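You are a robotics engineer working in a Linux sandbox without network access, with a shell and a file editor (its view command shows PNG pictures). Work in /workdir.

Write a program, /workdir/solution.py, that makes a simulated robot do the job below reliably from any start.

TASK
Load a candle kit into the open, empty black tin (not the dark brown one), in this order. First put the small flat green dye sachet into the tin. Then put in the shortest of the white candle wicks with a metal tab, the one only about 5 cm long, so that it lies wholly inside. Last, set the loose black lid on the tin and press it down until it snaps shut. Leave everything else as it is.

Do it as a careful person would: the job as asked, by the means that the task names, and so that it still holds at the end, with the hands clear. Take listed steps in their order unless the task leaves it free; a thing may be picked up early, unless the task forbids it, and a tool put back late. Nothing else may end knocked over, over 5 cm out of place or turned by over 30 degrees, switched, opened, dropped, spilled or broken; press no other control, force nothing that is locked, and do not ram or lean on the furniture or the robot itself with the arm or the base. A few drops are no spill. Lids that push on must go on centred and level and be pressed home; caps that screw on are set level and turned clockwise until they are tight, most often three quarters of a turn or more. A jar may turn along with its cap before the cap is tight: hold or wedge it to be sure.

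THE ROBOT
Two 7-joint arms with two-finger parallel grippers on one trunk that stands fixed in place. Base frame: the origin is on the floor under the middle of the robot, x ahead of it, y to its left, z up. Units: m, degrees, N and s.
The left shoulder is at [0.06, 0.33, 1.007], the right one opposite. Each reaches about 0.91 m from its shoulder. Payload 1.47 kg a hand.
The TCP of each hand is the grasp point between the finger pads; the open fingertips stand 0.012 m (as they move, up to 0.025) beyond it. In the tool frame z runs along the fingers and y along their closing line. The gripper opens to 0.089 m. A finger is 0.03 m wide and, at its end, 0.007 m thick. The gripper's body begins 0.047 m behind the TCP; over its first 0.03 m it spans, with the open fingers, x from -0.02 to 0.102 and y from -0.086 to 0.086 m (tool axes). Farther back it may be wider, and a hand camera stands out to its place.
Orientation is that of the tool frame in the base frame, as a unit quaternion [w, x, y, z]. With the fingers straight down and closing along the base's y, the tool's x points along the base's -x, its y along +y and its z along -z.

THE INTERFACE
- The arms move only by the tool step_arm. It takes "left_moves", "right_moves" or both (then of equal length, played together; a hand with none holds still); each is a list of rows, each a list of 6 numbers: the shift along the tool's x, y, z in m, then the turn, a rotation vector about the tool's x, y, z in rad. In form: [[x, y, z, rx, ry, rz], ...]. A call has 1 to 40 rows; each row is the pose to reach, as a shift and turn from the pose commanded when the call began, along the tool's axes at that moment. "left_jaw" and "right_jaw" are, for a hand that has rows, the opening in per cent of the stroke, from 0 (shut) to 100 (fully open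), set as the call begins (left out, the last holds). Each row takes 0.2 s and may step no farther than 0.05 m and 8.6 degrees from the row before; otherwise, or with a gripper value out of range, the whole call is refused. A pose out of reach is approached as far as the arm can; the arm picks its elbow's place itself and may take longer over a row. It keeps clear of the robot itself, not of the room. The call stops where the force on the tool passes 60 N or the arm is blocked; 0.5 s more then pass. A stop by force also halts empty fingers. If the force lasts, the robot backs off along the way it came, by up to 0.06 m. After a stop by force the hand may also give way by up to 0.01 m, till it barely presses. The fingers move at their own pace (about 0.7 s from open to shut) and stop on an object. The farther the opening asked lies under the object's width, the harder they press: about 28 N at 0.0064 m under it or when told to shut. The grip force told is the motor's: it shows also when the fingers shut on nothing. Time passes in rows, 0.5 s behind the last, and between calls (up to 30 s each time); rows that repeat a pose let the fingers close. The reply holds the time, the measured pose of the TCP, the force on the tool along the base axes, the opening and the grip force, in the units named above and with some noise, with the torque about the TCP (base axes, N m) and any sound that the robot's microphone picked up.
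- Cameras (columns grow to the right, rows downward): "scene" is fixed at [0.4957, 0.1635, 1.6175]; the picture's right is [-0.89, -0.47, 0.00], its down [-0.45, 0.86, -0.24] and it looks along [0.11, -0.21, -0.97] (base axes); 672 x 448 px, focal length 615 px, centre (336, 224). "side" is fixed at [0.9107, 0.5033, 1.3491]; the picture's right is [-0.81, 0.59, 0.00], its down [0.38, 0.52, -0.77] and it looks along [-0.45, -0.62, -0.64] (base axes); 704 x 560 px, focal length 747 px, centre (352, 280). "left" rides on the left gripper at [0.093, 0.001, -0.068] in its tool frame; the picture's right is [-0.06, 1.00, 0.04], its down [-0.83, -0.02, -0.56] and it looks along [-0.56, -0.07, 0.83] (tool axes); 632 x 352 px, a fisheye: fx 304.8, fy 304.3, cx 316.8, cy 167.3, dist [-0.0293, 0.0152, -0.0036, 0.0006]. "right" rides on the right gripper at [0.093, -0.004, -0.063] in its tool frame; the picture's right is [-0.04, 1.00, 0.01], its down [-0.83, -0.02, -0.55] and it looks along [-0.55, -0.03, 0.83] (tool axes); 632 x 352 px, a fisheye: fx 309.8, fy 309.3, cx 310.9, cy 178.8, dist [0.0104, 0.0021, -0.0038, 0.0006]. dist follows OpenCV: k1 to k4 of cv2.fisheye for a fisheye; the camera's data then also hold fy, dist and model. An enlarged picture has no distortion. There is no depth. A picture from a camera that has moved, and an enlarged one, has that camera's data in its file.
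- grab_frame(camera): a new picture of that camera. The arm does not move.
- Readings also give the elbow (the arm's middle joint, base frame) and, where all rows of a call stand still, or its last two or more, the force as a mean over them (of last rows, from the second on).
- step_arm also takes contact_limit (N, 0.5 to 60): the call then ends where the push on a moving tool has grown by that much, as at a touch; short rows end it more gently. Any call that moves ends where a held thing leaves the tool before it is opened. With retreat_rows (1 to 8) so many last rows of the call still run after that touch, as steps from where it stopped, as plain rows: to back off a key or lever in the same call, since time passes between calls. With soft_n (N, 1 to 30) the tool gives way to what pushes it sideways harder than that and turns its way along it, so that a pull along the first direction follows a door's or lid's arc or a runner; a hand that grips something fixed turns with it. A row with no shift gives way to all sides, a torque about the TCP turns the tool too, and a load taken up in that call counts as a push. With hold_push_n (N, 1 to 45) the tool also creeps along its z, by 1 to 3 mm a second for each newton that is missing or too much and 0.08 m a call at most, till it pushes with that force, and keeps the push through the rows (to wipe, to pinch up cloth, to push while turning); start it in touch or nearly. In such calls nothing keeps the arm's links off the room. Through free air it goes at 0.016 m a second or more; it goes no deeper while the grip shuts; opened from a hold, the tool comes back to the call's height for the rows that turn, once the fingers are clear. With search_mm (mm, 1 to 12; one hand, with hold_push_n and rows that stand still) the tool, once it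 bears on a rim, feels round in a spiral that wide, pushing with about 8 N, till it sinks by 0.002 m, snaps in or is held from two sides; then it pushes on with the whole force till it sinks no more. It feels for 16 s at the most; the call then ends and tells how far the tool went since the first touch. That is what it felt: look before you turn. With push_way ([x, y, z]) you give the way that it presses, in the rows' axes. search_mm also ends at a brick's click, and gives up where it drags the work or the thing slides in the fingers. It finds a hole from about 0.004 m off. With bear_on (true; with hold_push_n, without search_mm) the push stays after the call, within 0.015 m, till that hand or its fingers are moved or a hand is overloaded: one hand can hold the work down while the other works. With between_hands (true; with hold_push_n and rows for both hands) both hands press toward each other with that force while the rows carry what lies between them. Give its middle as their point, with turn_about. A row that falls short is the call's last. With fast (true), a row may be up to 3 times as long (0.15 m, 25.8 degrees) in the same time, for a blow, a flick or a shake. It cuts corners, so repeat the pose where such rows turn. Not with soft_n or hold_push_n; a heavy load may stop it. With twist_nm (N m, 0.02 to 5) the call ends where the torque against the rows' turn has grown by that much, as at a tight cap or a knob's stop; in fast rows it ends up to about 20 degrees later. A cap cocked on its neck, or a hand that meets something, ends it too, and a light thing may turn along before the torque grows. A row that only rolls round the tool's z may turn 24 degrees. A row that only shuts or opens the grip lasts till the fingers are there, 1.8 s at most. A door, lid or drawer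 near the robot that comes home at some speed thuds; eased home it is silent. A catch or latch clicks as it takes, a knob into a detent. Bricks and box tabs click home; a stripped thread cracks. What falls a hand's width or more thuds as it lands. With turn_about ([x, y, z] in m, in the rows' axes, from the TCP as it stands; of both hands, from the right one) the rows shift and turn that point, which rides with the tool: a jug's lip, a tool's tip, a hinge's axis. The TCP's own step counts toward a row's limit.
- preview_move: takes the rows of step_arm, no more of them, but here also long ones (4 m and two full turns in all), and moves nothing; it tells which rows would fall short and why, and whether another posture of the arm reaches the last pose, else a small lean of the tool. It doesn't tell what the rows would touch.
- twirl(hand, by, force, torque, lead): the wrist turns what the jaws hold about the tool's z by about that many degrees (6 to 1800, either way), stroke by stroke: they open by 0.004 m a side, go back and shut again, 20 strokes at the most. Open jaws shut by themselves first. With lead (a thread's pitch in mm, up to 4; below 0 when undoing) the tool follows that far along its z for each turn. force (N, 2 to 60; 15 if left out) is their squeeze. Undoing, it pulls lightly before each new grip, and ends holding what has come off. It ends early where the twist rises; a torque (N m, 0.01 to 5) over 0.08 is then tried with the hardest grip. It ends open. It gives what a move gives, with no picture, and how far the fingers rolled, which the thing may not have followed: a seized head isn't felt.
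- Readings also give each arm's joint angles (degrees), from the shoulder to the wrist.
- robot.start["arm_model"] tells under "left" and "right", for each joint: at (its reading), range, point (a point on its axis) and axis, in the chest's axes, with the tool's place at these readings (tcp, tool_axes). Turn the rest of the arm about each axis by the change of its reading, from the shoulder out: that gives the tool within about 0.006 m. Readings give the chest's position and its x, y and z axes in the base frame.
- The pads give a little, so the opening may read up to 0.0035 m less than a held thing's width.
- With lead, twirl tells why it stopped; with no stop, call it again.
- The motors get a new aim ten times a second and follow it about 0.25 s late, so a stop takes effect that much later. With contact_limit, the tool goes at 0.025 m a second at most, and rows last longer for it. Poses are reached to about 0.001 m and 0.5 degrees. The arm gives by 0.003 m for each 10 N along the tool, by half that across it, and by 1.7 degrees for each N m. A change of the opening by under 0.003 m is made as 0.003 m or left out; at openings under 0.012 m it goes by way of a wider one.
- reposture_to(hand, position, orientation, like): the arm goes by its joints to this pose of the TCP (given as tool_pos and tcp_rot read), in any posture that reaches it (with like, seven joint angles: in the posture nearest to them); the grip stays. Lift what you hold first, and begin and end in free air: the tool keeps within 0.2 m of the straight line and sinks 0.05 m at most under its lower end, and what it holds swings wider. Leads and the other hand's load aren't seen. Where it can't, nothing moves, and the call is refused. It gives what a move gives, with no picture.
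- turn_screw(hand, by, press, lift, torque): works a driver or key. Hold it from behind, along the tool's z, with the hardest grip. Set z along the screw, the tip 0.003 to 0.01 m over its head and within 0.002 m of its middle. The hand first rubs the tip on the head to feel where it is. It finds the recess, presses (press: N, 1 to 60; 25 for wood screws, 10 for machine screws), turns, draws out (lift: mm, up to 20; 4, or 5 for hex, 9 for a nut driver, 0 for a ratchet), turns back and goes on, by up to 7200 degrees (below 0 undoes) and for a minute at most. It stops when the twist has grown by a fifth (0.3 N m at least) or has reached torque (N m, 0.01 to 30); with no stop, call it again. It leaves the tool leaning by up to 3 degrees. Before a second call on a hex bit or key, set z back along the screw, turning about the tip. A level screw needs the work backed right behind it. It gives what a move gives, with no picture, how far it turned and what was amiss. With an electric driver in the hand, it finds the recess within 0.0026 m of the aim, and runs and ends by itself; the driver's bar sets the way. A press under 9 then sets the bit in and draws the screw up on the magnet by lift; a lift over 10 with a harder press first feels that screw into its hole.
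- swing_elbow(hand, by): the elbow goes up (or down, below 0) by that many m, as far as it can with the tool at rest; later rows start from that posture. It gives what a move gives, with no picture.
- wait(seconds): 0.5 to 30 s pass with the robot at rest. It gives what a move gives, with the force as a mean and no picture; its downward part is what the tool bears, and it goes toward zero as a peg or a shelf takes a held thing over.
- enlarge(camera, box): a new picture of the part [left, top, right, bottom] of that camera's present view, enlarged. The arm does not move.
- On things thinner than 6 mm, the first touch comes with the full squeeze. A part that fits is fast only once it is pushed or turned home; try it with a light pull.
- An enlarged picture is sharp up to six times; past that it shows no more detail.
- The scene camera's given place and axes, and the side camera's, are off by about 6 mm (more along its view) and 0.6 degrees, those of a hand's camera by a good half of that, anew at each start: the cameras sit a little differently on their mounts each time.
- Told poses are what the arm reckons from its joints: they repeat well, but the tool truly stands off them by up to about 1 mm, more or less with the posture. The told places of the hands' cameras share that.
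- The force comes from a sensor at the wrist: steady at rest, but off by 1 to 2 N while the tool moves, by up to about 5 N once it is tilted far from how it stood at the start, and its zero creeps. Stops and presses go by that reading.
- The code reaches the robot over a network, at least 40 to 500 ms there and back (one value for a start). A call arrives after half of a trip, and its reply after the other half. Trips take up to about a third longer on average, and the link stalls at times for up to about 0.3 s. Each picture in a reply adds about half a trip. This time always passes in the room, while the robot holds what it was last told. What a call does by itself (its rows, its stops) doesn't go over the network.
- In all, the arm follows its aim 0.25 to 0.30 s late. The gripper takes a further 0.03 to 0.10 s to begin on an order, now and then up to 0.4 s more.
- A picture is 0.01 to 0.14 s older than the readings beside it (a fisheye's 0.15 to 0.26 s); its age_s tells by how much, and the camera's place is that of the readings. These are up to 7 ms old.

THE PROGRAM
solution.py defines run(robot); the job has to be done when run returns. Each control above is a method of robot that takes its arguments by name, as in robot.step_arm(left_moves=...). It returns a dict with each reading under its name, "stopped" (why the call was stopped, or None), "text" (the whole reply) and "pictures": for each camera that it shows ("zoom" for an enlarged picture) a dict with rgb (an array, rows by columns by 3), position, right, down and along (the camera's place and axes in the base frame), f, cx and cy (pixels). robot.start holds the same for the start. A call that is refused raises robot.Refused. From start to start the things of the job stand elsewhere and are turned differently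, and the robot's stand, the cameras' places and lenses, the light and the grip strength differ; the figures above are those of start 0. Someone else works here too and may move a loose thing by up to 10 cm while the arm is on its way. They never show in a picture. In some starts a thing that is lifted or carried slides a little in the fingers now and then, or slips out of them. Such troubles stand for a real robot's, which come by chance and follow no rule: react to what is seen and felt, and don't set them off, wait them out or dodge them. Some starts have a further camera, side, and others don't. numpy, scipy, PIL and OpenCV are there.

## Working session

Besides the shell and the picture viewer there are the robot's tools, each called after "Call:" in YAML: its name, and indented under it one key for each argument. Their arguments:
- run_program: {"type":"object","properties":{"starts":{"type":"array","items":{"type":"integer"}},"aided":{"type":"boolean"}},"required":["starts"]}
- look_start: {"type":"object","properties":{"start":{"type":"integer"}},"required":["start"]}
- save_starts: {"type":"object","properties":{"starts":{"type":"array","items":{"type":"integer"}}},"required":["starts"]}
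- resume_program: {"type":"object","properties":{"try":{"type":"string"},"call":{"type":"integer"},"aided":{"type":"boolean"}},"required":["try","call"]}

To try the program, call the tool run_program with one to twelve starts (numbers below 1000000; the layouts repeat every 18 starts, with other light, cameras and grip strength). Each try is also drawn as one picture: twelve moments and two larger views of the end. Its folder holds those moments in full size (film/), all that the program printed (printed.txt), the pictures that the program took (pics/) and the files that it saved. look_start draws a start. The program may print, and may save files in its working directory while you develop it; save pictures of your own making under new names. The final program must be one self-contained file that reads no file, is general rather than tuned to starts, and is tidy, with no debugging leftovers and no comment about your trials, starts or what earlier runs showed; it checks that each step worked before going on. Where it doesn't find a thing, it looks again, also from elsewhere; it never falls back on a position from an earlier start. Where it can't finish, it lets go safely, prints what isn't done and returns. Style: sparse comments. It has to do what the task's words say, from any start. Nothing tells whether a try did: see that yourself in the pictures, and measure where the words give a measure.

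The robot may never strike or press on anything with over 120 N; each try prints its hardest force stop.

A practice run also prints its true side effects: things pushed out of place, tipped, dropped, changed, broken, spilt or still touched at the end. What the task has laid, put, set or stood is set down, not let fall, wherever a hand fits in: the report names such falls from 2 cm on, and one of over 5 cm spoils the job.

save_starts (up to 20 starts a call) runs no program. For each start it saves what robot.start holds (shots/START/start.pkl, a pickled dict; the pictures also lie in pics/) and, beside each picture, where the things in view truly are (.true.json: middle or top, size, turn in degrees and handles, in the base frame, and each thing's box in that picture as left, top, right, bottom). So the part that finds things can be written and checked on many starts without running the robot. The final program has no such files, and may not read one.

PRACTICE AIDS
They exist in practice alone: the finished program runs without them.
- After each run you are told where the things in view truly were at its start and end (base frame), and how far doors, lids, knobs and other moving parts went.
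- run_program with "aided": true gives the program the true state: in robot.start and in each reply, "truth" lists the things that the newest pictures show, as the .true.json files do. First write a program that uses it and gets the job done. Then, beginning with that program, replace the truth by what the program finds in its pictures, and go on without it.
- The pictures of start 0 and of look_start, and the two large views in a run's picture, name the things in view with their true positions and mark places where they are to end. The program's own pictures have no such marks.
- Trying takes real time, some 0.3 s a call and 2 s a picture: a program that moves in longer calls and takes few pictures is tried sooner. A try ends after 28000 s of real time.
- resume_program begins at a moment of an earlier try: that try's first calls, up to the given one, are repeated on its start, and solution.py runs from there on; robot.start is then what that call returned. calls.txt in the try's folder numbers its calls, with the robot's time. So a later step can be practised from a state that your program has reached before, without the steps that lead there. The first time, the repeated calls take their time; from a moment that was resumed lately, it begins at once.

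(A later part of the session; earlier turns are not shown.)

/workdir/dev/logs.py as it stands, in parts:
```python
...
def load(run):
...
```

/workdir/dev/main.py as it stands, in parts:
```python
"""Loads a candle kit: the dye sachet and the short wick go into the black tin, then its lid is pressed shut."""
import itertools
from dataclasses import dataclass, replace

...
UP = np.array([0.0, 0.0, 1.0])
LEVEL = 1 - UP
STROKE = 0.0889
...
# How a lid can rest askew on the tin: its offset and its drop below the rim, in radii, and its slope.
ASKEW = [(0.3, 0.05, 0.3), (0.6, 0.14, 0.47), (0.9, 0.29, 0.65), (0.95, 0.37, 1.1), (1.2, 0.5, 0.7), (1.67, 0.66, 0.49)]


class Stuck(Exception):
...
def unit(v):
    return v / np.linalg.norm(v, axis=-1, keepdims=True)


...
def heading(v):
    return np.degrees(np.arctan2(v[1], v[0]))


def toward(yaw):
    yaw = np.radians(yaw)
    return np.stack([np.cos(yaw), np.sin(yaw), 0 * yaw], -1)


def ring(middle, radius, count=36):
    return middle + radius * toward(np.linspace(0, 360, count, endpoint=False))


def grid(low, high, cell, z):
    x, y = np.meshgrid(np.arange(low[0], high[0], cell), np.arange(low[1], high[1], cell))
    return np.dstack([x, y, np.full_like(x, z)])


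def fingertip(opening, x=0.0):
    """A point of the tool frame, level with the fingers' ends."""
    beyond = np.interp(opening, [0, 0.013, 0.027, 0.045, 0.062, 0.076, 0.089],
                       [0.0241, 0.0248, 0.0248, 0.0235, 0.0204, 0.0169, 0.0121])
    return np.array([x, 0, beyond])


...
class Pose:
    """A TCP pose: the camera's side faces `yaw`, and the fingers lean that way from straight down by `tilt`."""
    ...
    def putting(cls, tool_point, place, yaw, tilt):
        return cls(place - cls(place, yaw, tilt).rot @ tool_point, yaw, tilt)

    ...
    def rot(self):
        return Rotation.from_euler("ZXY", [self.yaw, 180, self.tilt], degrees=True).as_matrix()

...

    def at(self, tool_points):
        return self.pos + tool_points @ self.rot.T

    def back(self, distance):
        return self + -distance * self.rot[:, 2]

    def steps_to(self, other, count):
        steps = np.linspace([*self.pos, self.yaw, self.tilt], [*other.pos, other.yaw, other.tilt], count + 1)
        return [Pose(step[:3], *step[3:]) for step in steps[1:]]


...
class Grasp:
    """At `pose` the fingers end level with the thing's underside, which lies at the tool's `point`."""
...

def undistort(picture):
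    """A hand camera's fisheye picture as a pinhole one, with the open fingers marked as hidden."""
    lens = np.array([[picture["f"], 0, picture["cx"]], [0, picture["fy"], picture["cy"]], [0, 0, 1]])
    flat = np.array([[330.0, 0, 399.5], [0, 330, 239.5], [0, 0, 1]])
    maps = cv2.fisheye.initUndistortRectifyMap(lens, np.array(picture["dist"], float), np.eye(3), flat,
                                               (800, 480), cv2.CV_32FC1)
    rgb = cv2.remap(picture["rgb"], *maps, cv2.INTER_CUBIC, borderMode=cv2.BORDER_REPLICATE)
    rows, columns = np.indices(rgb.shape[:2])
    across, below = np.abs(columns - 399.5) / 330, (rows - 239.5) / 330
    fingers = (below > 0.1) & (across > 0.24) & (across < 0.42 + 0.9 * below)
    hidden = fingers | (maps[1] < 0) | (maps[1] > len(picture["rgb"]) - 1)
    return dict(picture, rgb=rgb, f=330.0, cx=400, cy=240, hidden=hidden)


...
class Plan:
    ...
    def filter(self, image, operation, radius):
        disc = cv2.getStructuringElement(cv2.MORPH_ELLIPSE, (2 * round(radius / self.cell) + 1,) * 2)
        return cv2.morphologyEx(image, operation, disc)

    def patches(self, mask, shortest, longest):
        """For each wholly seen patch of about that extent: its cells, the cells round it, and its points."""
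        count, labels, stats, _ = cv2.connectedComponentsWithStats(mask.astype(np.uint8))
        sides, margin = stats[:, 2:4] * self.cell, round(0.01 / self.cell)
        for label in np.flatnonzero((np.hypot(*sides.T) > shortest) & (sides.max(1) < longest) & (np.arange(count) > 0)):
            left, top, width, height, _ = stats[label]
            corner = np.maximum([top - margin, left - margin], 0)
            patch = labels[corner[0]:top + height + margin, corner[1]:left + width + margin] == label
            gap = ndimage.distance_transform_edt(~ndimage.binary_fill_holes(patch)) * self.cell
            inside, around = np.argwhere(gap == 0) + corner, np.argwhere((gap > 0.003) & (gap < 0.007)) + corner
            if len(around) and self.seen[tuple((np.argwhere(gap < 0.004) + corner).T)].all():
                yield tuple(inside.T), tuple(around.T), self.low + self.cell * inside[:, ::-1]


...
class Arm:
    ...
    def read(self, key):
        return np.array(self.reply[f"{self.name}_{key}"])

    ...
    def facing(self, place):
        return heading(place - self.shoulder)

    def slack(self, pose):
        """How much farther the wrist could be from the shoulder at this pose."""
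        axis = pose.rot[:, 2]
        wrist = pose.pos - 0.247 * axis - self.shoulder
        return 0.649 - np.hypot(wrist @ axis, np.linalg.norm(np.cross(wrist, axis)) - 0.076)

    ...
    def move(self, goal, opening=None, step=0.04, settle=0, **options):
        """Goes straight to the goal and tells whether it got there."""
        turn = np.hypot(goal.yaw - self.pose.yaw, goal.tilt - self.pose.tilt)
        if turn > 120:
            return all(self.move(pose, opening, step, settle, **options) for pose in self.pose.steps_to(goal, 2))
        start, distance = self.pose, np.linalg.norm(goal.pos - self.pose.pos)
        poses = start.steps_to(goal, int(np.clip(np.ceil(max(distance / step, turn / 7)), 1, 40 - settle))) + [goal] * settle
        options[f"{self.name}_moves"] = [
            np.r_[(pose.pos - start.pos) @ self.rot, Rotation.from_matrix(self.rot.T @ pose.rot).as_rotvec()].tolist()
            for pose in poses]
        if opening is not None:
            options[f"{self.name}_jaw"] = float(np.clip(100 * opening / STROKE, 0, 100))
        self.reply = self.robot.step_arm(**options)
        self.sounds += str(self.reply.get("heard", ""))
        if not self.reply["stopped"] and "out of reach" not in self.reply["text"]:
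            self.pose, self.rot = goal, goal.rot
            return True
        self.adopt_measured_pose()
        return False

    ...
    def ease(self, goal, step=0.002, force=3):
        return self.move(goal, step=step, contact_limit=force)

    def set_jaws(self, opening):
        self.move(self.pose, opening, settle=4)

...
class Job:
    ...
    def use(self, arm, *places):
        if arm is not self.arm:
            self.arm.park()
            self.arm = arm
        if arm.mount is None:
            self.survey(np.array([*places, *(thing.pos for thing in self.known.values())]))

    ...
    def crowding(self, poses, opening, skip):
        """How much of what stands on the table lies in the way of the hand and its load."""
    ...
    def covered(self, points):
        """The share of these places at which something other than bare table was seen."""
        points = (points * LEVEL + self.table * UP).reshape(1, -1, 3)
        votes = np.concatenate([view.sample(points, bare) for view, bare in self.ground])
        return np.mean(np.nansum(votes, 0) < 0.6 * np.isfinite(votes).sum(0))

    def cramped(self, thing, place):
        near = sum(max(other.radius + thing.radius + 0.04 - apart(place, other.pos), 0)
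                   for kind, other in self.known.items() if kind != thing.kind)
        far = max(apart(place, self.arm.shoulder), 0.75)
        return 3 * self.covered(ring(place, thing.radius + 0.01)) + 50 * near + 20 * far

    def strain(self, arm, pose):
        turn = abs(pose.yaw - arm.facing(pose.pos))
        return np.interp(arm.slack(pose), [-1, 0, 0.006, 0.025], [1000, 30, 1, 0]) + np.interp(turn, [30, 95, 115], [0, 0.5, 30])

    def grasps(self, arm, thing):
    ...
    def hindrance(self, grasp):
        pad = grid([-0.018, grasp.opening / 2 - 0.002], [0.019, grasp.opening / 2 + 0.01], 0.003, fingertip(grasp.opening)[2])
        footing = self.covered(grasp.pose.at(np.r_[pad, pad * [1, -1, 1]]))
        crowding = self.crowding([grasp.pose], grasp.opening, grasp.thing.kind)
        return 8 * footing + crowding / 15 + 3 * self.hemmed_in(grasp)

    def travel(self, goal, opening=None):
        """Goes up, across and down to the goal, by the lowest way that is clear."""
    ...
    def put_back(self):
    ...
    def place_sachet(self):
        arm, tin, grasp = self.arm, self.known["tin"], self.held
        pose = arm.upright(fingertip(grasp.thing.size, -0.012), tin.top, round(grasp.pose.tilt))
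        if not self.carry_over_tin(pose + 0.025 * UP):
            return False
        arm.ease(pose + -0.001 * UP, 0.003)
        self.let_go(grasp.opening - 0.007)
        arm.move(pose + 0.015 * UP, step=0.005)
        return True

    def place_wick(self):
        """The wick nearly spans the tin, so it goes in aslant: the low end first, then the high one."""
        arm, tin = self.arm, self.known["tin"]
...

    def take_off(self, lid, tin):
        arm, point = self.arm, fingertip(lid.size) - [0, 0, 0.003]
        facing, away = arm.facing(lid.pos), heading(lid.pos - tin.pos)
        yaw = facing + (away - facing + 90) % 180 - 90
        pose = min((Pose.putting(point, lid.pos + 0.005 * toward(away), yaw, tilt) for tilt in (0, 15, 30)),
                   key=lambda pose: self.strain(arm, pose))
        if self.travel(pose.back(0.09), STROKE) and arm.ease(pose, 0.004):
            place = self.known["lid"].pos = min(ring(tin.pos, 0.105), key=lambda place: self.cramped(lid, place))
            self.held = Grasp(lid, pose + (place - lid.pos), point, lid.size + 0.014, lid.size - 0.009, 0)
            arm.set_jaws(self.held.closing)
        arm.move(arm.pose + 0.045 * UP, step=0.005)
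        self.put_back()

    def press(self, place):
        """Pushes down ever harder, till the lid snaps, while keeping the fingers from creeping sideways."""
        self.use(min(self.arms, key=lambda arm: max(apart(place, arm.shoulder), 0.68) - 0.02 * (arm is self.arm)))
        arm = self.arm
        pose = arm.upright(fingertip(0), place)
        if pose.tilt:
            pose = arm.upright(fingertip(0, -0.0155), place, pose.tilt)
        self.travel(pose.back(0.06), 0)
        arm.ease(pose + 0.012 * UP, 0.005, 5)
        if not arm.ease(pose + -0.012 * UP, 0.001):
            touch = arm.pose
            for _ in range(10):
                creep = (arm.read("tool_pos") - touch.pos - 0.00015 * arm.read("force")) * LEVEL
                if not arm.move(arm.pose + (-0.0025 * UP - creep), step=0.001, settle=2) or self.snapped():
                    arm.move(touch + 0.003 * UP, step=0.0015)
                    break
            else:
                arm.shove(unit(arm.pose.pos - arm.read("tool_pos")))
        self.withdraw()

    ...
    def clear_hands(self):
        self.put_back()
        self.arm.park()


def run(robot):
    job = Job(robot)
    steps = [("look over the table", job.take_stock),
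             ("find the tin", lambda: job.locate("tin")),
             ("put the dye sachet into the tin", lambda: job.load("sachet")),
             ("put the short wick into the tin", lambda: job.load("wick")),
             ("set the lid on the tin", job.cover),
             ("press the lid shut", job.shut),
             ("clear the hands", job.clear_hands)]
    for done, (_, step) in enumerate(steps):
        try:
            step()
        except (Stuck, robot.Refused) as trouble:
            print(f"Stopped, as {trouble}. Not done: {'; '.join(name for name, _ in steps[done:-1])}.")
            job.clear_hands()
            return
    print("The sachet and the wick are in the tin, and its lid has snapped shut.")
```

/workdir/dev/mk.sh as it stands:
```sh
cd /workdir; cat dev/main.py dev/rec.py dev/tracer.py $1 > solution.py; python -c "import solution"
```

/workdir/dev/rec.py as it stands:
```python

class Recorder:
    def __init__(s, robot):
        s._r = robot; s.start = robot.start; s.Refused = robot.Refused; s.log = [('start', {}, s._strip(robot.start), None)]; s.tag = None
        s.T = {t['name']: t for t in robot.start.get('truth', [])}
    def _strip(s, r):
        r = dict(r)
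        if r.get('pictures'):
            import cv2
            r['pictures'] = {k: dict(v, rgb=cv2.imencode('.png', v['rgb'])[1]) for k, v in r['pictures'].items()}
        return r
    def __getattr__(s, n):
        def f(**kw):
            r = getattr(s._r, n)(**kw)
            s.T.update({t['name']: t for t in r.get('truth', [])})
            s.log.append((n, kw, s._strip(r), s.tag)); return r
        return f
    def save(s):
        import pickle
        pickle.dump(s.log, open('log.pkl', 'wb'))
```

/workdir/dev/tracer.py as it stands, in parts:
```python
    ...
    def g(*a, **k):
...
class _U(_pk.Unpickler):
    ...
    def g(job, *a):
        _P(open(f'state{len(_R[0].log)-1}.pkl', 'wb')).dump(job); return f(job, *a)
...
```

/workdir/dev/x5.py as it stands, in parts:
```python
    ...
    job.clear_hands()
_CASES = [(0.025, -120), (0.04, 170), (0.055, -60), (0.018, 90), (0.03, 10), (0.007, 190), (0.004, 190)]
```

```bash
cd /workdir && python - <<'E'
s=open('dev/main.py').read()
def rep(a,b):
    global s
    assert s.count(a)==1,(s.count(a),a)
    s=s.replace(a,b)
rep('''ASKEW = [(0.3, 0.05, 0.3), (0.6, 0.14, 0.47), (0.9, 0.29, 0.65), (0.95, 0.37, 1.1), (1.2, 0.5, 0.7), (1.67, 0.66, 0.49)]
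''','''ASKEW = [(0.3, 0.05, 0.3), (0.6, 0.14, 0.47), (0.9, 0.29, 0.65),
         (0.75, 0.25, 1.4), (0.9, 0.37, 1), (1.2, 0.5, 0.7), (1.67, 0.66, 0.49)]
''')
rep('''        facing, away = arm.facing(lid.pos), heading(lid.pos - tin.pos)
        yaw = facing + (away - facing + 90) % 180 - 90
        pose = min((Pose.putting(point, lid.pos + 0.005 * toward(away), yaw, tilt) for tilt in (0, 15, 30)),
                   key=lambda pose: self.strain(arm, pose))
''','''        away = unit((lid.pos - tin.pos) * LEVEL)

        def cost(pose):
            return self.strain(arm, pose) + self.strain(arm, pose.back(0.09)) + 8 * (pose.rot[:, 1] @ away) ** 2

        pose = min((Pose.putting(point, lid.pos + 0.005 * away, arm.facing(lid.pos) + turn, tilt)
                    for tilt in (0, 15, 30) for turn in range(-90, 91, 6)), key=cost)
''')
open('dev/main.py','w').write(s)
t=open('dev/x5.py').read().replace("(0.025, -120), (0.04, 170), ",""); open('dev/x5.py','w').write(t)
E
sh dev/mk.sh dev/x5.py
```

```text
(no output)
```

Call:
resume_program:
  try: "025_start66"
  call: 83
  aided: true

```text
start 66: the program ran to its end; ended at 343 s after 88 calls; force stops 0; side effects: none; picture: runs/036_start66/film.png
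truly, at the start (base frame, m): green dye sachet middle [0.589, -0.055, 0.762], turned -121.0 degrees; black tin middle [0.752, 0.004, 0.779], turned -113.0 degrees; very short tabbed candle wick middle [0.601, -0.133, 0.764], turned -62.0 degrees; scale unit key middle [0.615, 0.303, 0.784], slid to -0.0 (shut 0.0, open 0.001); scale tare key middle [0.615, 0.323, 0.784], slid to -0.0 (shut 0.0, open 0.001); scale power key middle [0.616, 0.344, 0.784], slid to -0.0 (shut 0.0, open 0.001); white paper serviette middle [0.739, 0.193, 0.763], its own corners [[0.666, 0.217, 0.761], [0.673, 0.225, 0.762], [0.801, 0.24, 0.762], [0.791, 0.245, 0.762]], 53% lying open; white kitchen scale middle [0.696, 0.359, 0.779], turned -91.0 degrees; dark blue rag middle [0.728, -0.231, 0.768], its own corners [[0.63, -0.179, 0.763], [0.676, -0.158, 0.765], [0.826, -0.226, 0.763], [0.796, -0.181, 0.763]], 55% lying open; wick sticker middle [0.827, 0.18, 0.761], turned -85.0 degrees
truly, at the end (base frame, m): green dye sachet middle [0.751, 0.003, 0.766], turned -67.0 degrees; black tin middle [0.751, 0.004, 0.779], turned -115.0 degrees; very short tabbed candle wick middle [0.755, 0.001, 0.769], turned 19.0 degrees; scale power key middle [0.616, 0.344, 0.784], slid to -0.0 (shut 0.0, open 0.001); scale tare key middle [0.615, 0.323, 0.784], slid to -0.0 (shut 0.0, open 0.001); scale unit key middle [0.615, 0.303, 0.784], slid to -0.0 (shut 0.0, open 0.001); white kitchen scale middle [0.696, 0.359, 0.779], turned -91.0 degrees
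truly, parts that move: scale unit key slides from 0 (shut) to 1 (open) mm: -0 at the start, -0 to -0 on the way, -0 at the end; scale tare key slides from 0 (shut) to 1 (open) mm: -0 at the start, -0 to -0 on the way, -0 at the end; scale power key slides from 0 (shut) to 1 (open) mm: -0 at the start, -0 to -0 on the way, -0 at the end; thermometer power key slides from 0 (shut) to 1 (open) mm: -0 at the start, -0 to -0 on the way, -0 at the end; thermometer unit key slides from 0 (shut) to 1 (open) mm: -0 at the start, -0 to -0 on the way, -0 at the end; lighter button slides from 0 (shut) to 4 (open) mm: -0 at the start, -0 to -0 on the way, -0 at the end
DROP 0.055 -60 lid [0.77, -0.026, 0.789] y-130.0 t44 z[0.752, 0.825]
   call 24 on False lid [0.768, -0.026, 0.789] y-130.0 t45 z[0.752, 0.826] tin [0.751, 0.004, 0.779] y-115.0 t0 z[0.761, 0.798]
   STUCK the lid was not found lid [0.768, -0.026, 0.789] y-130.0 t45 z[0.752, 0.826] tin [0.751, 0.004, 0.779] y-115.0 t0 z[0.761, 0.798]
calls 89 picks 1 lineups 0 presses 0 tucks 0 drags 0
```

```bash
cd /workdir && awk '($1>=22 && $1<=40)' runs/036_start66/trace.txt | cut -c1-190 | head -110; python - <<'E'
import sys; sys.path.insert(0,'dev')
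from logs import *
L=load('036_start66')
for i in (26,27): print(L[i]['r']['text'][:900])
L=load('035_start66')
for i in (88,): print(L[i]['r']['text'][:900])
E
```

```text
 22 . r <[ 0.7112 -0.0185  0.8964] y26 t28> e[-0.3 -0.1  0.4] F[-0.1  0.  -0.8] w88.8/0.0  
 23 check_lid 
 24  . r <[ 0.7112 -0.0185  0.8964] y26 t28> e[-0.3  0.   0.3] F[-0.2 -0.2 -0.7] w88.8/0.1  
 25  =fit  <lid [0.7515 0.0025 0.7915] d62.0 s0.68 y0> -> <lid [0.7519 0.0033 0.7915] d65.2 s0.67 y0>
 25  =lean  <tin [0.7519 0.0033 0.7604] d66.9 s1.00 y0> <lid [ 0.8131 -0.0985  0.7604] d69.3 s1.00 y0> -> <lid [ 0.7677 -0.0227  0.7851] d69.2 s0.81 y300>
 25  take_off  <lid [ 0.7677 -0.0227  0.7851] d69.2 s0.81 y300> <tin [0.7519 0.0033 0.7604] d66.9 s1.00 y0>
 26   . r <[ 0.7249 -0.0002  0.8766] y-31 t30> e[-0.5  0.2  0.1] F[ 0.  -1.4  0.8] w88.8/0.0  
 27   . r <[ 0.7636 -0.023   0.7986] y-31 t30> e[-6.4  4.7 16.2] F[-0.1 -1.4  1.6] w88.8/0.1  STOP d): the force on the tool changed by as mu
 28   . r <[ 0.7572 -0.0183  0.8598] y-30 t30> e[-1.1  0.  -0.7] F[-0.1 -1.4  0.7] w88.8/0.0  
 28   put_back 
 29  . r <[ 0.7572 -0.0183  0.8964] y-30 t30> e[-2.1 -0.2 -2.7] F[-0.2 -1.6 -0.5] w88.8/0.1  
 30  . r <[ 0.7111 -0.0183  0.8964] y26 t28> e[-1.   1.1 -0.6] F[-0.4  0.1 -0.5] w88.8/0.0  
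 31  =fit  <lid [0.7515 0.004  0.7915] d62.0 s0.68 y0> -> <lid [0.7514 0.0037 0.7915] d65.2 s0.68 y0>
 31  =lean  <tin [0.7514 0.0037 0.7604] d66.9 s1.00 y0> <lid [ 0.8131 -0.0985  0.7604] d69.3 s1.00 y0> -> <lid [ 0.7666 -0.0226  0.7851] d69.3 s0.82 y300>
 31  take_off  <lid [ 0.7666 -0.0226  0.7851] d69.3 s0.82 y300> <tin [0.7514 0.0037 0.7604] d66.9 s1.00 y0>
 32   . r <[ 0.7236 -0.0002  0.8766] y-31 t30> e[-1.3  0.4 -1. ] F[-0.1 -1.2  0.5] w88.8/0.1  
 33   . r <[ 0.7624 -0.023   0.7986] y-31 t30> e[-9.3  4.6 17. ] F[ 0.  -1.6  1.7] w88.8/0.6  STOP d): the force on the tool changed by as mu
 34   . r <[ 0.7531 -0.0184  0.8606] y-31 t30> e[-0.7  0.1 -0.8] F[ 0.1 -1.4  0.5] w88.8/0.0  
 34   put_back 
 35  . r <[ 0.7531 -0.0184  0.8964] y-31 t30> e[-1.1  0.4 -2.6] F[ 0.  -1.5  0.5] w88.8/0.1  
 36  . r <[ 0.7106 -0.018   0.8964] y26 t28> e[-1.   0.2 -0.9] F[-0.1 -0.1 -0.8] w88.8/0.0  
 37  =fit  <lid [0.7515 0.004  0.7915] d62.0 s0.68 y0> -> <lid [0.7515 0.004  0.7915] d65.1 s0.67 y0>
 37  =lean  <tin [0.7515 0.004  0.7604] d66.9 s1.00 y0> <lid [ 0.8131 -0.0985  0.7604] d69.3 s1.00 y0> -> <lid [ 0.7663 -0.0224  0.7851] d69.3 s0.82 y300>
 37  take_off  <lid [ 0.7663 -0.0224  0.7851] d69.3 s0.82 y300> <tin [0.7515 0.004  0.7604] d66.9 s1.00 y0>
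 38   . r <[ 0.7232 -0.      0.8765] y-30 t30> e[-0.8  0.4 -1.3] F[ 0.  -1.5  0.5] w88.8/0.2  
 39   . r <[ 0.762  -0.0228  0.7986] y-30 t30> e[-8.8  4.7 17.2] F[-0.2 -1.6  1.4] w88.8/0.2  STOP d): the force on the tool changed by as mu
 40   . r <[ 0.7532 -0.0181  0.8608] y-30 t30> e[-0.5  0.4 -0.3] F[-0.2 -1.3  0.3] w88.8/0.1  
 40   put_back 
 40 =check_lid  -> False
 40 locate  lid
 40  inspect  <lid [ 0.8131 -0.0985  0.7604] d69.3 s1.00 y0>
clock: 219.8
left_tool_pos: [0.38, 0.4, 1.0244]
left_tcp_rot: [0.001, 0.994, 0.107, 0.002]
left_force: [-0.5, 0.2, -0.4]
left_mean force: [-0.5, 0.22, -0.31]
left_torque: [-0.03, -0.1, 0.0]
left_gripper_width: 0.0888
left_grip_force: 0.0
left_joint angles: [-12.3, -29.7, -0.1, 135.2, 0.1, 74.4, -0.1]
left_elbow: [-0.037, 0.3089, 1.287]
right_tool_pos: [0.7244, 0.0, 0.8767]
right_tcp_rot: [0.067, 0.933, -0.253, 0.248]
right_force: [0.0, -1.4, 0.8]
right_mean force: [-0.02, -1.43, 0.72]
right_torque: [0.22, 0.06, 0.09]
right_gripper_width: 0.0888
right_grip_force: 0.0
right_joint angles: [42.0, 52.9, -15.8, 61.6, -17.4, 54.2, 72.8]
right_elbow: [0.2663, -0.164, 1.143]
right joints allow a turn about the tool's z of: [120.0, -260.0]
chest position: [-0.0003, 0.0, 1.0071]
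chest axes: [[1.0, 0.0, 0.0], [0.0, 1.0, 0.0], [0.0, 0.0, 1.0]]
clock: 224.7
left_tool_pos: [0.38, 0.3999, 1.0244]
left_tcp_rot: [0.001, 0.994, 0.107, 0.002]
left_force: [-0.5, 0.3, -0.3]
left_torque: [-0.04, -0.1, 0.0]
left_gripper_width: 0.0888
left_grip_force: 0.1
left_joint angles: [-12.3, -29.7, -0.1, 135.2, 0.1, 74.4, -0.1]
left_elbow: [-0.037, 0.3089, 1.287]
right_tool_pos: [0.7572, -0.0183, 0.8148]
right_tcp_rot: [0.063, 0.933, -0.252, 0.249]
right_force: [-0.1, -1.4, 1.6]
right_torque: [0.23, 0.05, 0.08]
right_gripper_width: 0.0888
right_grip_force: 0.1
right_joint angles: [37.8, 62.7, -15.3, 54.5, -16.3, 50.1, 71.7]
right_elbow: [0.2931, -0.167, 1.096]
right joints allow a turn about the tool's z of: [120.0, -260.0]
chest position: [-0.0003, 0.0, 1.0071]
chest axes: [[1.0, 0.0, 0.0], [0.0, 1.0, 0.0], [0.0, 0.0, 1.0]]
stopped in row 21 (right hand): the force on the tool changed by as much as was asked; the commanded pose now lies on the row
clock: 353.8
left_tool_pos: [0.38, 0.3998, 1.0244]
left_tcp_rot: [0.001, 0.994, 0.107, 0.002]
left_force: [-0.7, 0.2, -0.4]
left_torque: [-0.02, -0.11, -0.01]
left_gripper_width: 0.0888
left_grip_force: 0.1
left_joint angles: [-12.3, -29.7, -0.1, 135.2, 0.1, 74.4, -0.1]
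left_elbow: [-0.037, 0.3089, 1.287]
right_tool_pos: [0.7364, 0.0099, 0.8807]
right_tcp_rot: [0.09, 0.907, -0.335, 0.239]
right_force: [0.3, -1.6, 0.6]
right_torque: [0.23, 0.08, 0.08]
right_gripper_width: 0.0888
right_grip_force: 0.0
right_joint angles: [38.9, 73.0, -18.9, 23.5, -10.9, 76.7, 76.8]
right_elbow: [0.2999, -0.158, 1.045]
right hand out of reach, approached as far as the arm can: row 11 (row 11: the arm is stretched; short by 0.004 m and 6.0 degrees)
right joints allow a turn about the tool's z of: [100.0, -250.0]
chest position: [-0.0003, 0.0, 1.0071]
chest axes: [[1.0, 0.0, 0.0], [0.0, 1.0, 0.0], [0.0, 0.0, 
```

```bash
cd /workdir && python - <<'E'
s=open('dev/main.py').read()
a=s.index("    def take_off"); b=s.index("    def press(self")
s=s[:a]+'''    def take_off(self, lid, tin):
        """Takes a slanting lid by the ends of its level diameter and lays it on open ground."""
        point, away = fingertip(lid.size) - [0, 0, 0.003], unit((lid.pos - tin.pos) * LEVEL)

        def cost(arm, pose):
            skew = abs(pose.rot[:, 1] @ away)
            return self.strain(arm, pose) + self.strain(arm, pose.back(0.08)) + 15 * skew + 2 * (arm is not self.arm)

        arm, pose = min(((arm, Pose.putting(point, lid.pos + 0.005 * away, arm.facing(lid.pos) + turn, tilt))
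                         for arm in self.arms for tilt in (0, 15, 30) for turn in range(-90, 91, 3)),
                        key=lambda way: cost(*way))
        self.use(arm)
        if self.travel(pose.back(0.08), STROKE) and arm.ease(pose, 0.004):
            place = self.known["lid"].pos = min(ring(tin.pos, 0.105), key=lambda place: self.cramped(lid, place))
            self.held = Grasp(lid, pose + (place - lid.pos), point, lid.size + 0.014, lid.size - 0.009, 0)
            arm.set_jaws(self.held.closing)
        arm.move(arm.pose + 0.045 * UP, step=0.005)
        self.put_back()

'''+s[b:]
open('dev/main.py','w').write(s)
E
sh dev/mk.sh dev/x5.py
```

```text
(no output)
```

Call:
resume_program:
  try: "025_start66"
  call: 83
  aided: true

```text
start 66: the program ran to its end; ended at 643 s after 226 calls; force stops 0; side effects: none; picture: runs/037_start66/film.png
truly, at the start (base frame, m): green dye sachet middle [0.589, -0.055, 0.762], turned -121.0 degrees; black tin middle [0.752, 0.004, 0.779], turned -113.0 degrees; very short tabbed candle wick middle [0.601, -0.133, 0.764], turned -62.0 degrees; scale unit key middle [0.615, 0.303, 0.784], slid to -0.0 (shut 0.0, open 0.001); scale tare key middle [0.615, 0.323, 0.784], slid to -0.0 (shut 0.0, open 0.001); scale power key middle [0.616, 0.344, 0.784], slid to -0.0 (shut 0.0, open 0.001); white paper serviette middle [0.739, 0.193, 0.763], its own corners [[0.666, 0.217, 0.761], [0.673, 0.225, 0.762], [0.801, 0.24, 0.762], [0.791, 0.245, 0.762]], 53% lying open; white kitchen scale middle [0.696, 0.359, 0.779], turned -91.0 degrees; dark blue rag middle [0.728, -0.231, 0.768], its own corners [[0.63, -0.179, 0.763], [0.676, -0.158, 0.765], [0.826, -0.226, 0.763], [0.796, -0.181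, 0.763]], 55% lying open; wick sticker middle [0.827, 0.18, 0.761], turned -85.0 degrees
truly, at the end (base frame, m): green dye sachet middle [0.742, 0.007, 0.766], turned -58.0 degrees; black tin middle [0.744, 0.011, 0.779], turned -105.0 degrees; very short tabbed candle wick middle [0.742, 0.019, 0.769], turned 33.0 degrees; scale power key middle [0.616, 0.344, 0.784], slid to -0.0 (shut 0.0, open 0.001); scale tare key middle [0.615, 0.323, 0.784], slid to -0.0 (shut 0.0, open 0.001); scale unit key middle [0.615, 0.303, 0.784], slid to -0.0 (shut 0.0, open 0.001); white kitchen scale middle [0.696, 0.359, 0.779], turned -91.0 degrees
truly, parts that move: scale unit key slides from 0 (shut) to 1 (open) mm: -0 at the start, -0 to -0 on the way, -0 at the end; scale tare key slides from 0 (shut) to 1 (open) mm: -0 at the start, -0 to -0 on the way, -0 at the end; scale power key slides from 0 (shut) to 1 (open) mm: -0 at the start, -0 to -0 on the way, -0 at the end; thermometer power key slides from 0 (shut) to 1 (open) mm: -0 at the start, -0 to -0 on the way, -0 at the end; thermometer unit key slides from 0 (shut) to 1 (open) mm: -0 at the start, -0 to -0 on the way, -0 at the end; lighter button slides from 0 (shut) to 4 (open) mm: -0 at the start, -0 to -0 on the way, -0 at the end
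DROP 0.055 -60 lid [0.765, -0.028, 0.789] y-131.0 t44 z[0.752, 0.827]
   call 24 on False lid [0.639, 0.021, 0.767] y-109.0 t0 z[0.761, 0.773] tin [0.752, 0.004, 0.779] y-113.0 t0 z[0.761, 0.798]
DROP 0.018 90 lid [0.75, 0.038, 0.789] y-101.0 t45 z[0.757, 0.822]
   call 75 on False lid [0.657, 0.033, 0.767] y-90.0 t0 z[0.761, 0.773] tin [0.751, 0.003, 0.779] y-113.0 t0 z[0.761, 0.798]
DROP 0.03 10 lid [0.785, 0.01, 0.789] y-80.0 t45 z[0.76, 0.818]
   call 106 on False lid [0.652, 0.038, 0.767] y-78.0 t0 z[0.761, 0.773] tin [0.739, 0.009, 0.779] y-103.0 t0 z[0.761, 0.798]
DROP 0.007 190 lid [0.726, 0.008, 0.8] y-73.0 t20 z[0.78, 0.82]
   call 137 on False lid [0.671, 0.089, 0.767] y-73.0 t0 z[0.761, 0.773] tin [0.739, 0.01, 0.779] y-104.0 t0 z[0.761, 0.798]
DROP 0.004 190 lid [0.732, 0.011, 0.801] y-63.0 t17 z[0.781, 0.821]
   call 168 on False lid [0.639, 0.028, 0.767] y-64.0 t0 z[0.761, 0.773] tin [0.74, 0.011, 0.779] y-103.0 t0 z[0.761, 0.798]
shut lid [0.744, 0.011, 0.794] y-104.0 t0 z[0.788, 0.8] tin [0.744, 0.011, 0.779] y-105.0 t0 z[0.761, 0.798]
calls 227 picks 6 lineups 1 presses 1 tucks 0 drags 0
```

```bash
cd /workdir && awk '($1>=205)' runs/037_start66/trace.txt | cut -c1-190 | head -60; grep -E '=lean' runs/037_start66/trace.txt | sed 's/.*-> //'
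```

```text
 [ 0.5843 -0.0639  0.7606]
 [ 0.6032 -0.1321  0.7606]
205  . l <[0.7428 0.0109 0.8939] y-40 t28> e[ 0.1  0.3 -0.7] F[-2.   0.7 -1.4] w88.8/0.1  
206  . l <[0.7007 0.0333 0.8939] y-25 t28> e[0.1 0.4 0.7] F[-2.   0.7 -1.1] w88.8/0.0  
207  =fit  <lid [0.7405 0.013  0.7926] d65.0 s1.00 y0> -> <lid [0.7413 0.0129 0.7926] d68.7 s1.00 y0>
207 =check_lid  -> True
207 press  [0.7413 0.0129 0.8046]
208  . l <[0.7365 0.0151 0.89  ] y-25 t14> e[ 0.1 -0.  -0.2] F[-1.7  0.5 -0.6] w0.0/22.8  
209  . l <[0.7496 0.009  0.8438] y-25 t14> e[-0.2  0.6 -0.2] F[-1.6  0.6 -0.7] w0.0/22.7  
210  . l <[0.7496 0.009  0.8198] y-25 t14> e[-0.1  0.5  8.9] F[-1.5  0.6  0. ] w0.0/22.1  STOP ): the force on the tool changed by as muc
211  . l <[0.7493 0.0096 0.8262] y-25 t14> e[-0.2 -0.1  2.3] F[-1.9  0.6  3.2] w0.0/21.7  
212  . l <[0.7494 0.0097 0.8237] y-25 t14> e[ 0.1 -0.4  4.7] F[-1.7  0.3  4.9] w0.0/22.0  
213  . l <[0.7491 0.0099 0.8212] y-25 t14> e[ 0.7 -0.7  7.1] F[-2.2  0.5  6.9] w0.0/21.9  
214  . l <[0.7485 0.0103 0.8187] y-25 t14> e[ 1.4 -1.1  9.5] F[-2.   0.5  9.7] w0.0/22.3  
215  . l <[0.7478 0.0107 0.8162] y-25 t14> e[ 1.8 -1.2 11.8] F[-1.1  0.  11.6] w0.0/22.1  
216  . l <[0.7475 0.0107 0.8137] y-25 t14> e[ 2.2 -1.2 14.2] F[-1.5  0.2 13.7] w0.0/21.8  
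217  . l <[0.7471 0.0107 0.8112] y-25 t14> e[ 2.7 -1.3 16.7] F[-1.6  0.1 16.5] w0.0/21.8  
218  . l <[0.7466 0.0108 0.8087] y-25 t14> e[ 3.4 -1.5 19.1] F[-2.3  0.4 18.6] w0.0/21.7  
219  . l <[0.7457 0.0111 0.8062] y-25 t14> e[ 4.4 -1.9 21.6] F[-2.1  0.5 21.2] w0.0/22.0  
220  . l <[0.7448 0.0115 0.8037] y-25 t14> e[ 5.2 -2.2 24. ] F[-1.5 -0.1 22.5] w0.0/22.1  
221  . l <[0.7448 0.0115 0.8037] y-25 t14> e[ 5.5 -2.7 23.9] F[-2.6  0.9  2.1] w0.0/22.3 snap STOP ): the arm was blocked; the commanded pose
222  . l <[0.7608 0.0044 0.8763] y-25 t17> e[ 0.2  0.3 -2.2] F[-1.5  0.3 -0.9] w0.0/22.7  
223  . l <[0.761  0.0047 0.8801] y-25 t17> e[-0.1  0.2  0.2] F[-1.6  0.2 -1. ] w0.0/22.7  
224  . l <[0.7558 0.0071 0.8993] y-25 t17> e[0.5 0.  0.4] F[-1.9  0.6 -1.1] w0.0/22.7  
224 put_back 
225 . l <[0.6833 0.0407 0.9743] y-25 t17> e[ 0.   0.7 -1.7] F[-1.5  0.6 -1.4] w0.0/22.4  
<lid [ 0.7639 -0.0248  0.7853] d69.2 s0.80 y300>
<lid [0.7503 0.0337 0.7885] d68.8 s0.81 y75>
<lid [0.7805 0.01   0.7886] d68.8 s0.83 y15>
<lid [0.7287 0.0087 0.79  ] d71.8 s0.74 y180>
<lid [0.7314 0.0125 0.7936] d67.9 s0.57 y165>
```

```bash
cd /workdir && ls shots | sort -n | tr '\n' ' '; python - <<'E'
import glob,json,collections
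rows=[]
for d in sorted(glob.glob('/workdir/shots/*'),key=lambda p:int(p.split('/')[-1])):
    T={}
    for f in glob.glob(d+'/**/*.true.json',recursive=True):
        j=json.load(open(f)); j=j if isinstance(j,list) else j.get('things',j)
        for t in j: T[t['name']]=t
    rows.append((d.split('/')[-1],T))
for n in ('black tin','black tin lid','very short tabbed candle wick','green dye sachet'):
    print(n, collections.Counter(T[n].get('tilt') if n in T else None for _,T in rows))
print(rows[0][1]['black tin lid'])
E
```

```text
0 1 2 3 4 5 6 7 8 9 10 11 12 13 14 15 16 17 18 19 20 21 22 23 24 25 26 27 28 29 30 31 32 33 34 35 black tin Counter({0: 36})
black tin lid Counter({None: 23, 0: 13})
very short tabbed candle wick Counter({8: 30, 6: 6})
green dye sachet Counter({0: 36})Traceback (most recent call last):
  File "<stdin>", line 11, in <module>
KeyError: 'black tin lid'
```

```bash
cd /workdir && awk 'length>120{print NR": "$0}' dev/main.py
```

```text
201:         for label in np.flatnonzero((np.hypot(*sides.T) > shortest) & (sides.max(1) < longest) & (np.arange(count) > 0)):
432:     ridge = cv2.morphologyEx(np.log(blue + 10), cv2.MORPH_TOPHAT, cv2.getStructuringElement(cv2.MORPH_ELLIPSE, (15, 15)))
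433:     labels, count = ndimage.label(ndimage.binary_opening(within & (ridge > 0.22) & (blue > 0.55 * green), np.ones((3, 3))))
496:             self.move(self.pose + ((self.rest.pos[2] - 0.05 - self.pose.pos[2]) * UP - 0.08 * toward(self.facing(self.pose.pos))))
508:         poses = start.steps_to(goal, int(np.clip(np.ceil(max(distance / step, turn / 7)), 1, 40 - settle))) + [goal] * settle
751:         return np.interp(arm.slack(pose), [-1, 0, 0.006, 0.025], [1000, 30, 1, 0]) + np.interp(turn, [30, 95, 115], [0, 0.5, 30])
772:                 yield Grasp(thing, pose, (thing.pos - pose.pos) @ pose.rot, opening, closing, cost + self.strain(arm, pose))
783:         pad = grid([-0.018, grasp.opening / 2 - 0.002], [0.019, grasp.opening / 2 + 0.01], 0.003, fingertip(grasp.opening)[2])
803:             return max(self.crowding(poses, width, skip), 15) + 300 * sum(way) + 1000 * (min(map(arm.slack, corners[1:])) < 0)
824:         grasp = min(self.grasps(arm, thing), key=lambda g: g.cost + self.hindrance(g) + self.chance.uniform(0, 0.6 * attempt))
982:         beside = min((Pose.putting(grasp.point, tin.top + 0.008 * UP - (tin.size + 0.012) * toward(yaw), yaw, grasp.pose.tilt)
```

```bash
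cd /workdir && python - <<'E'
s=open('dev/main.py').read()
def rep(a,b):
    global s
    assert s.count(a)==1,(s.count(a),a)
    s=s.replace(a,b)
rep('''        count, labels, stats, _ = cv2.connectedComponentsWithStats(mask.astype(np.uint8))
        sides, margin = stats[:, 2:4] * self.cell, round(0.01 / self.cell)
        for label in np.flatnonzero((np.hypot(*sides.T) > shortest) & (sides.max(1) < longest) & (np.arange(count) > 0)):
''','''        _, labels, stats, _ = cv2.connectedComponentsWithStats(mask.astype(np.uint8))
        sides, margin = stats[1:, 2:4] * self.cell, round(0.01 / self.cell)
        for label in 1 + np.flatnonzero((np.hypot(*sides.T) > shortest) & (sides.max(1) < longest)):
''')
rep('''def undistort(picture):''','''def morph(image, operation, radius):
    disc = cv2.getStructuringElement(cv2.MORPH_ELLIPSE, (2 * round(radius) + 1,) * 2)
    return cv2.morphologyEx(image, operation, disc)


def undistort(picture):''')
rep('''        disc = cv2.getStructuringElement(cv2.MORPH_ELLIPSE, (2 * round(radius / self.cell) + 1,) * 2)
        return cv2.morphologyEx(image, operation, disc)
''','''        return morph(image, operation, radius / self.cell)
''')
rep('''    ridge = cv2.morphologyEx(np.log(blue + 10), cv2.MORPH_TOPHAT, cv2.getStructuringElement(cv2.MORPH_ELLIPSE, (15, 15)))
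    labels, count = ndimage.label(ndimage.binary_opening(within & (ridge > 0.22) & (blue > 0.55 * green), np.ones((3, 3))))
''','''    pale = within & (morph(np.log(blue + 10), cv2.MORPH_TOPHAT, 7) > 0.22) & (blue > 0.55 * green)
    labels, count = ndimage.label(ndimage.binary_opening(pale, np.ones((3, 3))))
''')
rep('''            self.move(self.pose + ((self.rest.pos[2] - 0.05 - self.pose.pos[2]) * UP - 0.08 * toward(self.facing(self.pose.pos))))
''','''            rise = self.rest.pos[2] - 0.05 - self.pose.pos[2]
            self.move(self.pose + rise * UP - 0.08 * toward(self.facing(self.pose.pos)))
''')
rep('''    def at(self, tool_points):''','''    def __sub__(self, shift):
        return replace(self, pos=self.pos - shift)

    def at(self, tool_points):''')
import re
print(re.findall(r'\S+ \+ \(?-\S+',s))
s=s.replace("arm.pose + (-0.0025 * UP - creep)","arm.pose - 0.0025 * UP - creep").replace(" + -"," - ")
rep('''        start, distance = self.pose, np.linalg.norm(goal.pos - self.pose.pos)
        poses = start.steps_to(goal, int(np.clip(np.ceil(max(distance / step, turn / 7)), 1, 40 - settle))) + [goal] * settle
''','''        start, count = self.pose, np.ceil(max(np.linalg.norm(goal.pos - self.pose.pos) / step, turn / 7))
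        poses = start.steps_to(goal, int(np.clip(count, 1, 40 - settle))) + [goal] * settle
''')
rep('''        turn = abs(pose.yaw - arm.facing(pose.pos))
        return np.interp(arm.slack(pose), [-1, 0, 0.006, 0.025], [1000, 30, 1, 0]) + np.interp(turn, [30, 95, 115], [0, 0.5, 30])
''','''        stretch = np.interp(arm.slack(pose), [-1, 0, 0.006, 0.025], [1000, 30, 1, 0])
        return stretch + np.interp(abs(pose.yaw - arm.facing(pose.pos)), [30, 95, 115], [0, 0.5, 30])
''')
rep('''                yield Grasp(thing, pose, (thing.pos - pose.pos) @ pose.rot, opening, closing, cost + self.strain(arm, pose))
''','''                cost += self.strain(arm, pose)
                yield Grasp(thing, pose, (thing.pos - pose.pos) @ pose.rot, opening, closing, cost)
''')
rep('''        pad = grid([-0.018, grasp.opening / 2 - 0.002], [0.019, grasp.opening / 2 + 0.01], 0.003, fingertip(grasp.opening)[2])
''','''        side = grasp.opening / 2
        pad = grid([-0.018, side - 0.002], [0.019, side + 0.01], 0.003, fingertip(grasp.opening)[2])
''')
rep('''            return max(self.crowding(poses, width, skip), 15) + 300 * sum(way) + 1000 * (min(map(arm.slack, corners[1:])) < 0)
''','''            too_far = min(map(arm.slack, corners[1:])) < 0
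            return max(self.crowding(poses, width, skip), 15) + 300 * sum(way) + 1000 * too_far
''')
rep('''        grasp = min(self.grasps(arm, thing), key=lambda g: g.cost + self.hindrance(g) + self.chance.uniform(0, 0.6 * attempt))
''','''        grasp = min(self.grasps(arm, thing),
                    key=lambda grasp: grasp.cost + self.hindrance(grasp) + self.chance.uniform(0, 0.6 * attempt))
''')
rep('''        arm, tin, grasp = self.arm, self.known["tin"], self.held

        def cost(pose):
            under = ring(pose.at(grasp.point), grasp.thing.radius + 0.01)
            return self.strain(arm, pose) + 4 * self.covered(under) + self.crowding([pose], grasp.opening, "lid") / 15

        beside = min((Pose.putting(grasp.point, tin.top + 0.008 * UP - (tin.size + 0.012) * toward(yaw), yaw, grasp.pose.tilt)
                      for yaw in arm.facing(tin.pos) + np.arange(-90, 91, 15)),
                     key=lambda pose: cost(pose) + self.strain(arm, pose + (tin.size + 0.012) * toward(pose.yaw)))
''','''        arm, tin, grasp = self.arm, self.known["tin"], self.held
        spacing = tin.size + 0.012

        def cost(pose):
            strain = self.strain(arm, pose) + self.strain(arm, pose + spacing * toward(pose.yaw))
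            under = ring(pose.at(grasp.point), grasp.thing.radius + 0.01)
            return strain + 4 * self.covered(under) + self.crowding([pose], grasp.opening, "lid") / 15

        beside = min((Pose.putting(grasp.point, tin.top + 0.008 * UP - spacing * toward(yaw), yaw, grasp.pose.tilt)
                      for yaw in arm.facing(tin.pos) + np.arange(-90, 91, 15)), key=cost)
''')
rep('''        except (Stuck, robot.Refused) as trouble:
            print(f"Stopped, as {trouble}. Not done: {'; '.join(name for name, _ in steps[done:-1])}.")
            job.clear_hands()
            return
''','''        except (Stuck, robot.Refused, ValueError) as trouble:
            print(f"Stopped: {trouble}. Not done: {'; '.join(name for name, _ in steps[done:-1] or steps[-1:])}.")
            with contextlib.suppress(robot.Refused):
                job.clear_hands()
            return
''')
rep("import itertools\n","import contextlib\nimport itertools\n")
open('dev/main.py','w').write(s)
E
awk 'length>120{print NR": "$0}' dev/main.py; diff <(cat dev/main_031.py) dev/main.py | grep -c '^[<>]'; sh dev/mk.sh
```

```text
['self + -distance', 'self.move(self.pose + -0.05', 'arm.ease(grasp.pose + -0.014', 'arm.ease(pose + -0.016', 'arm.move(arm.pose + -0.002', 'arm.ease(pose + -0.001', 'arm.ease(pose + -0.012', 'arm.move(arm.pose + (-0.0025']
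159
```

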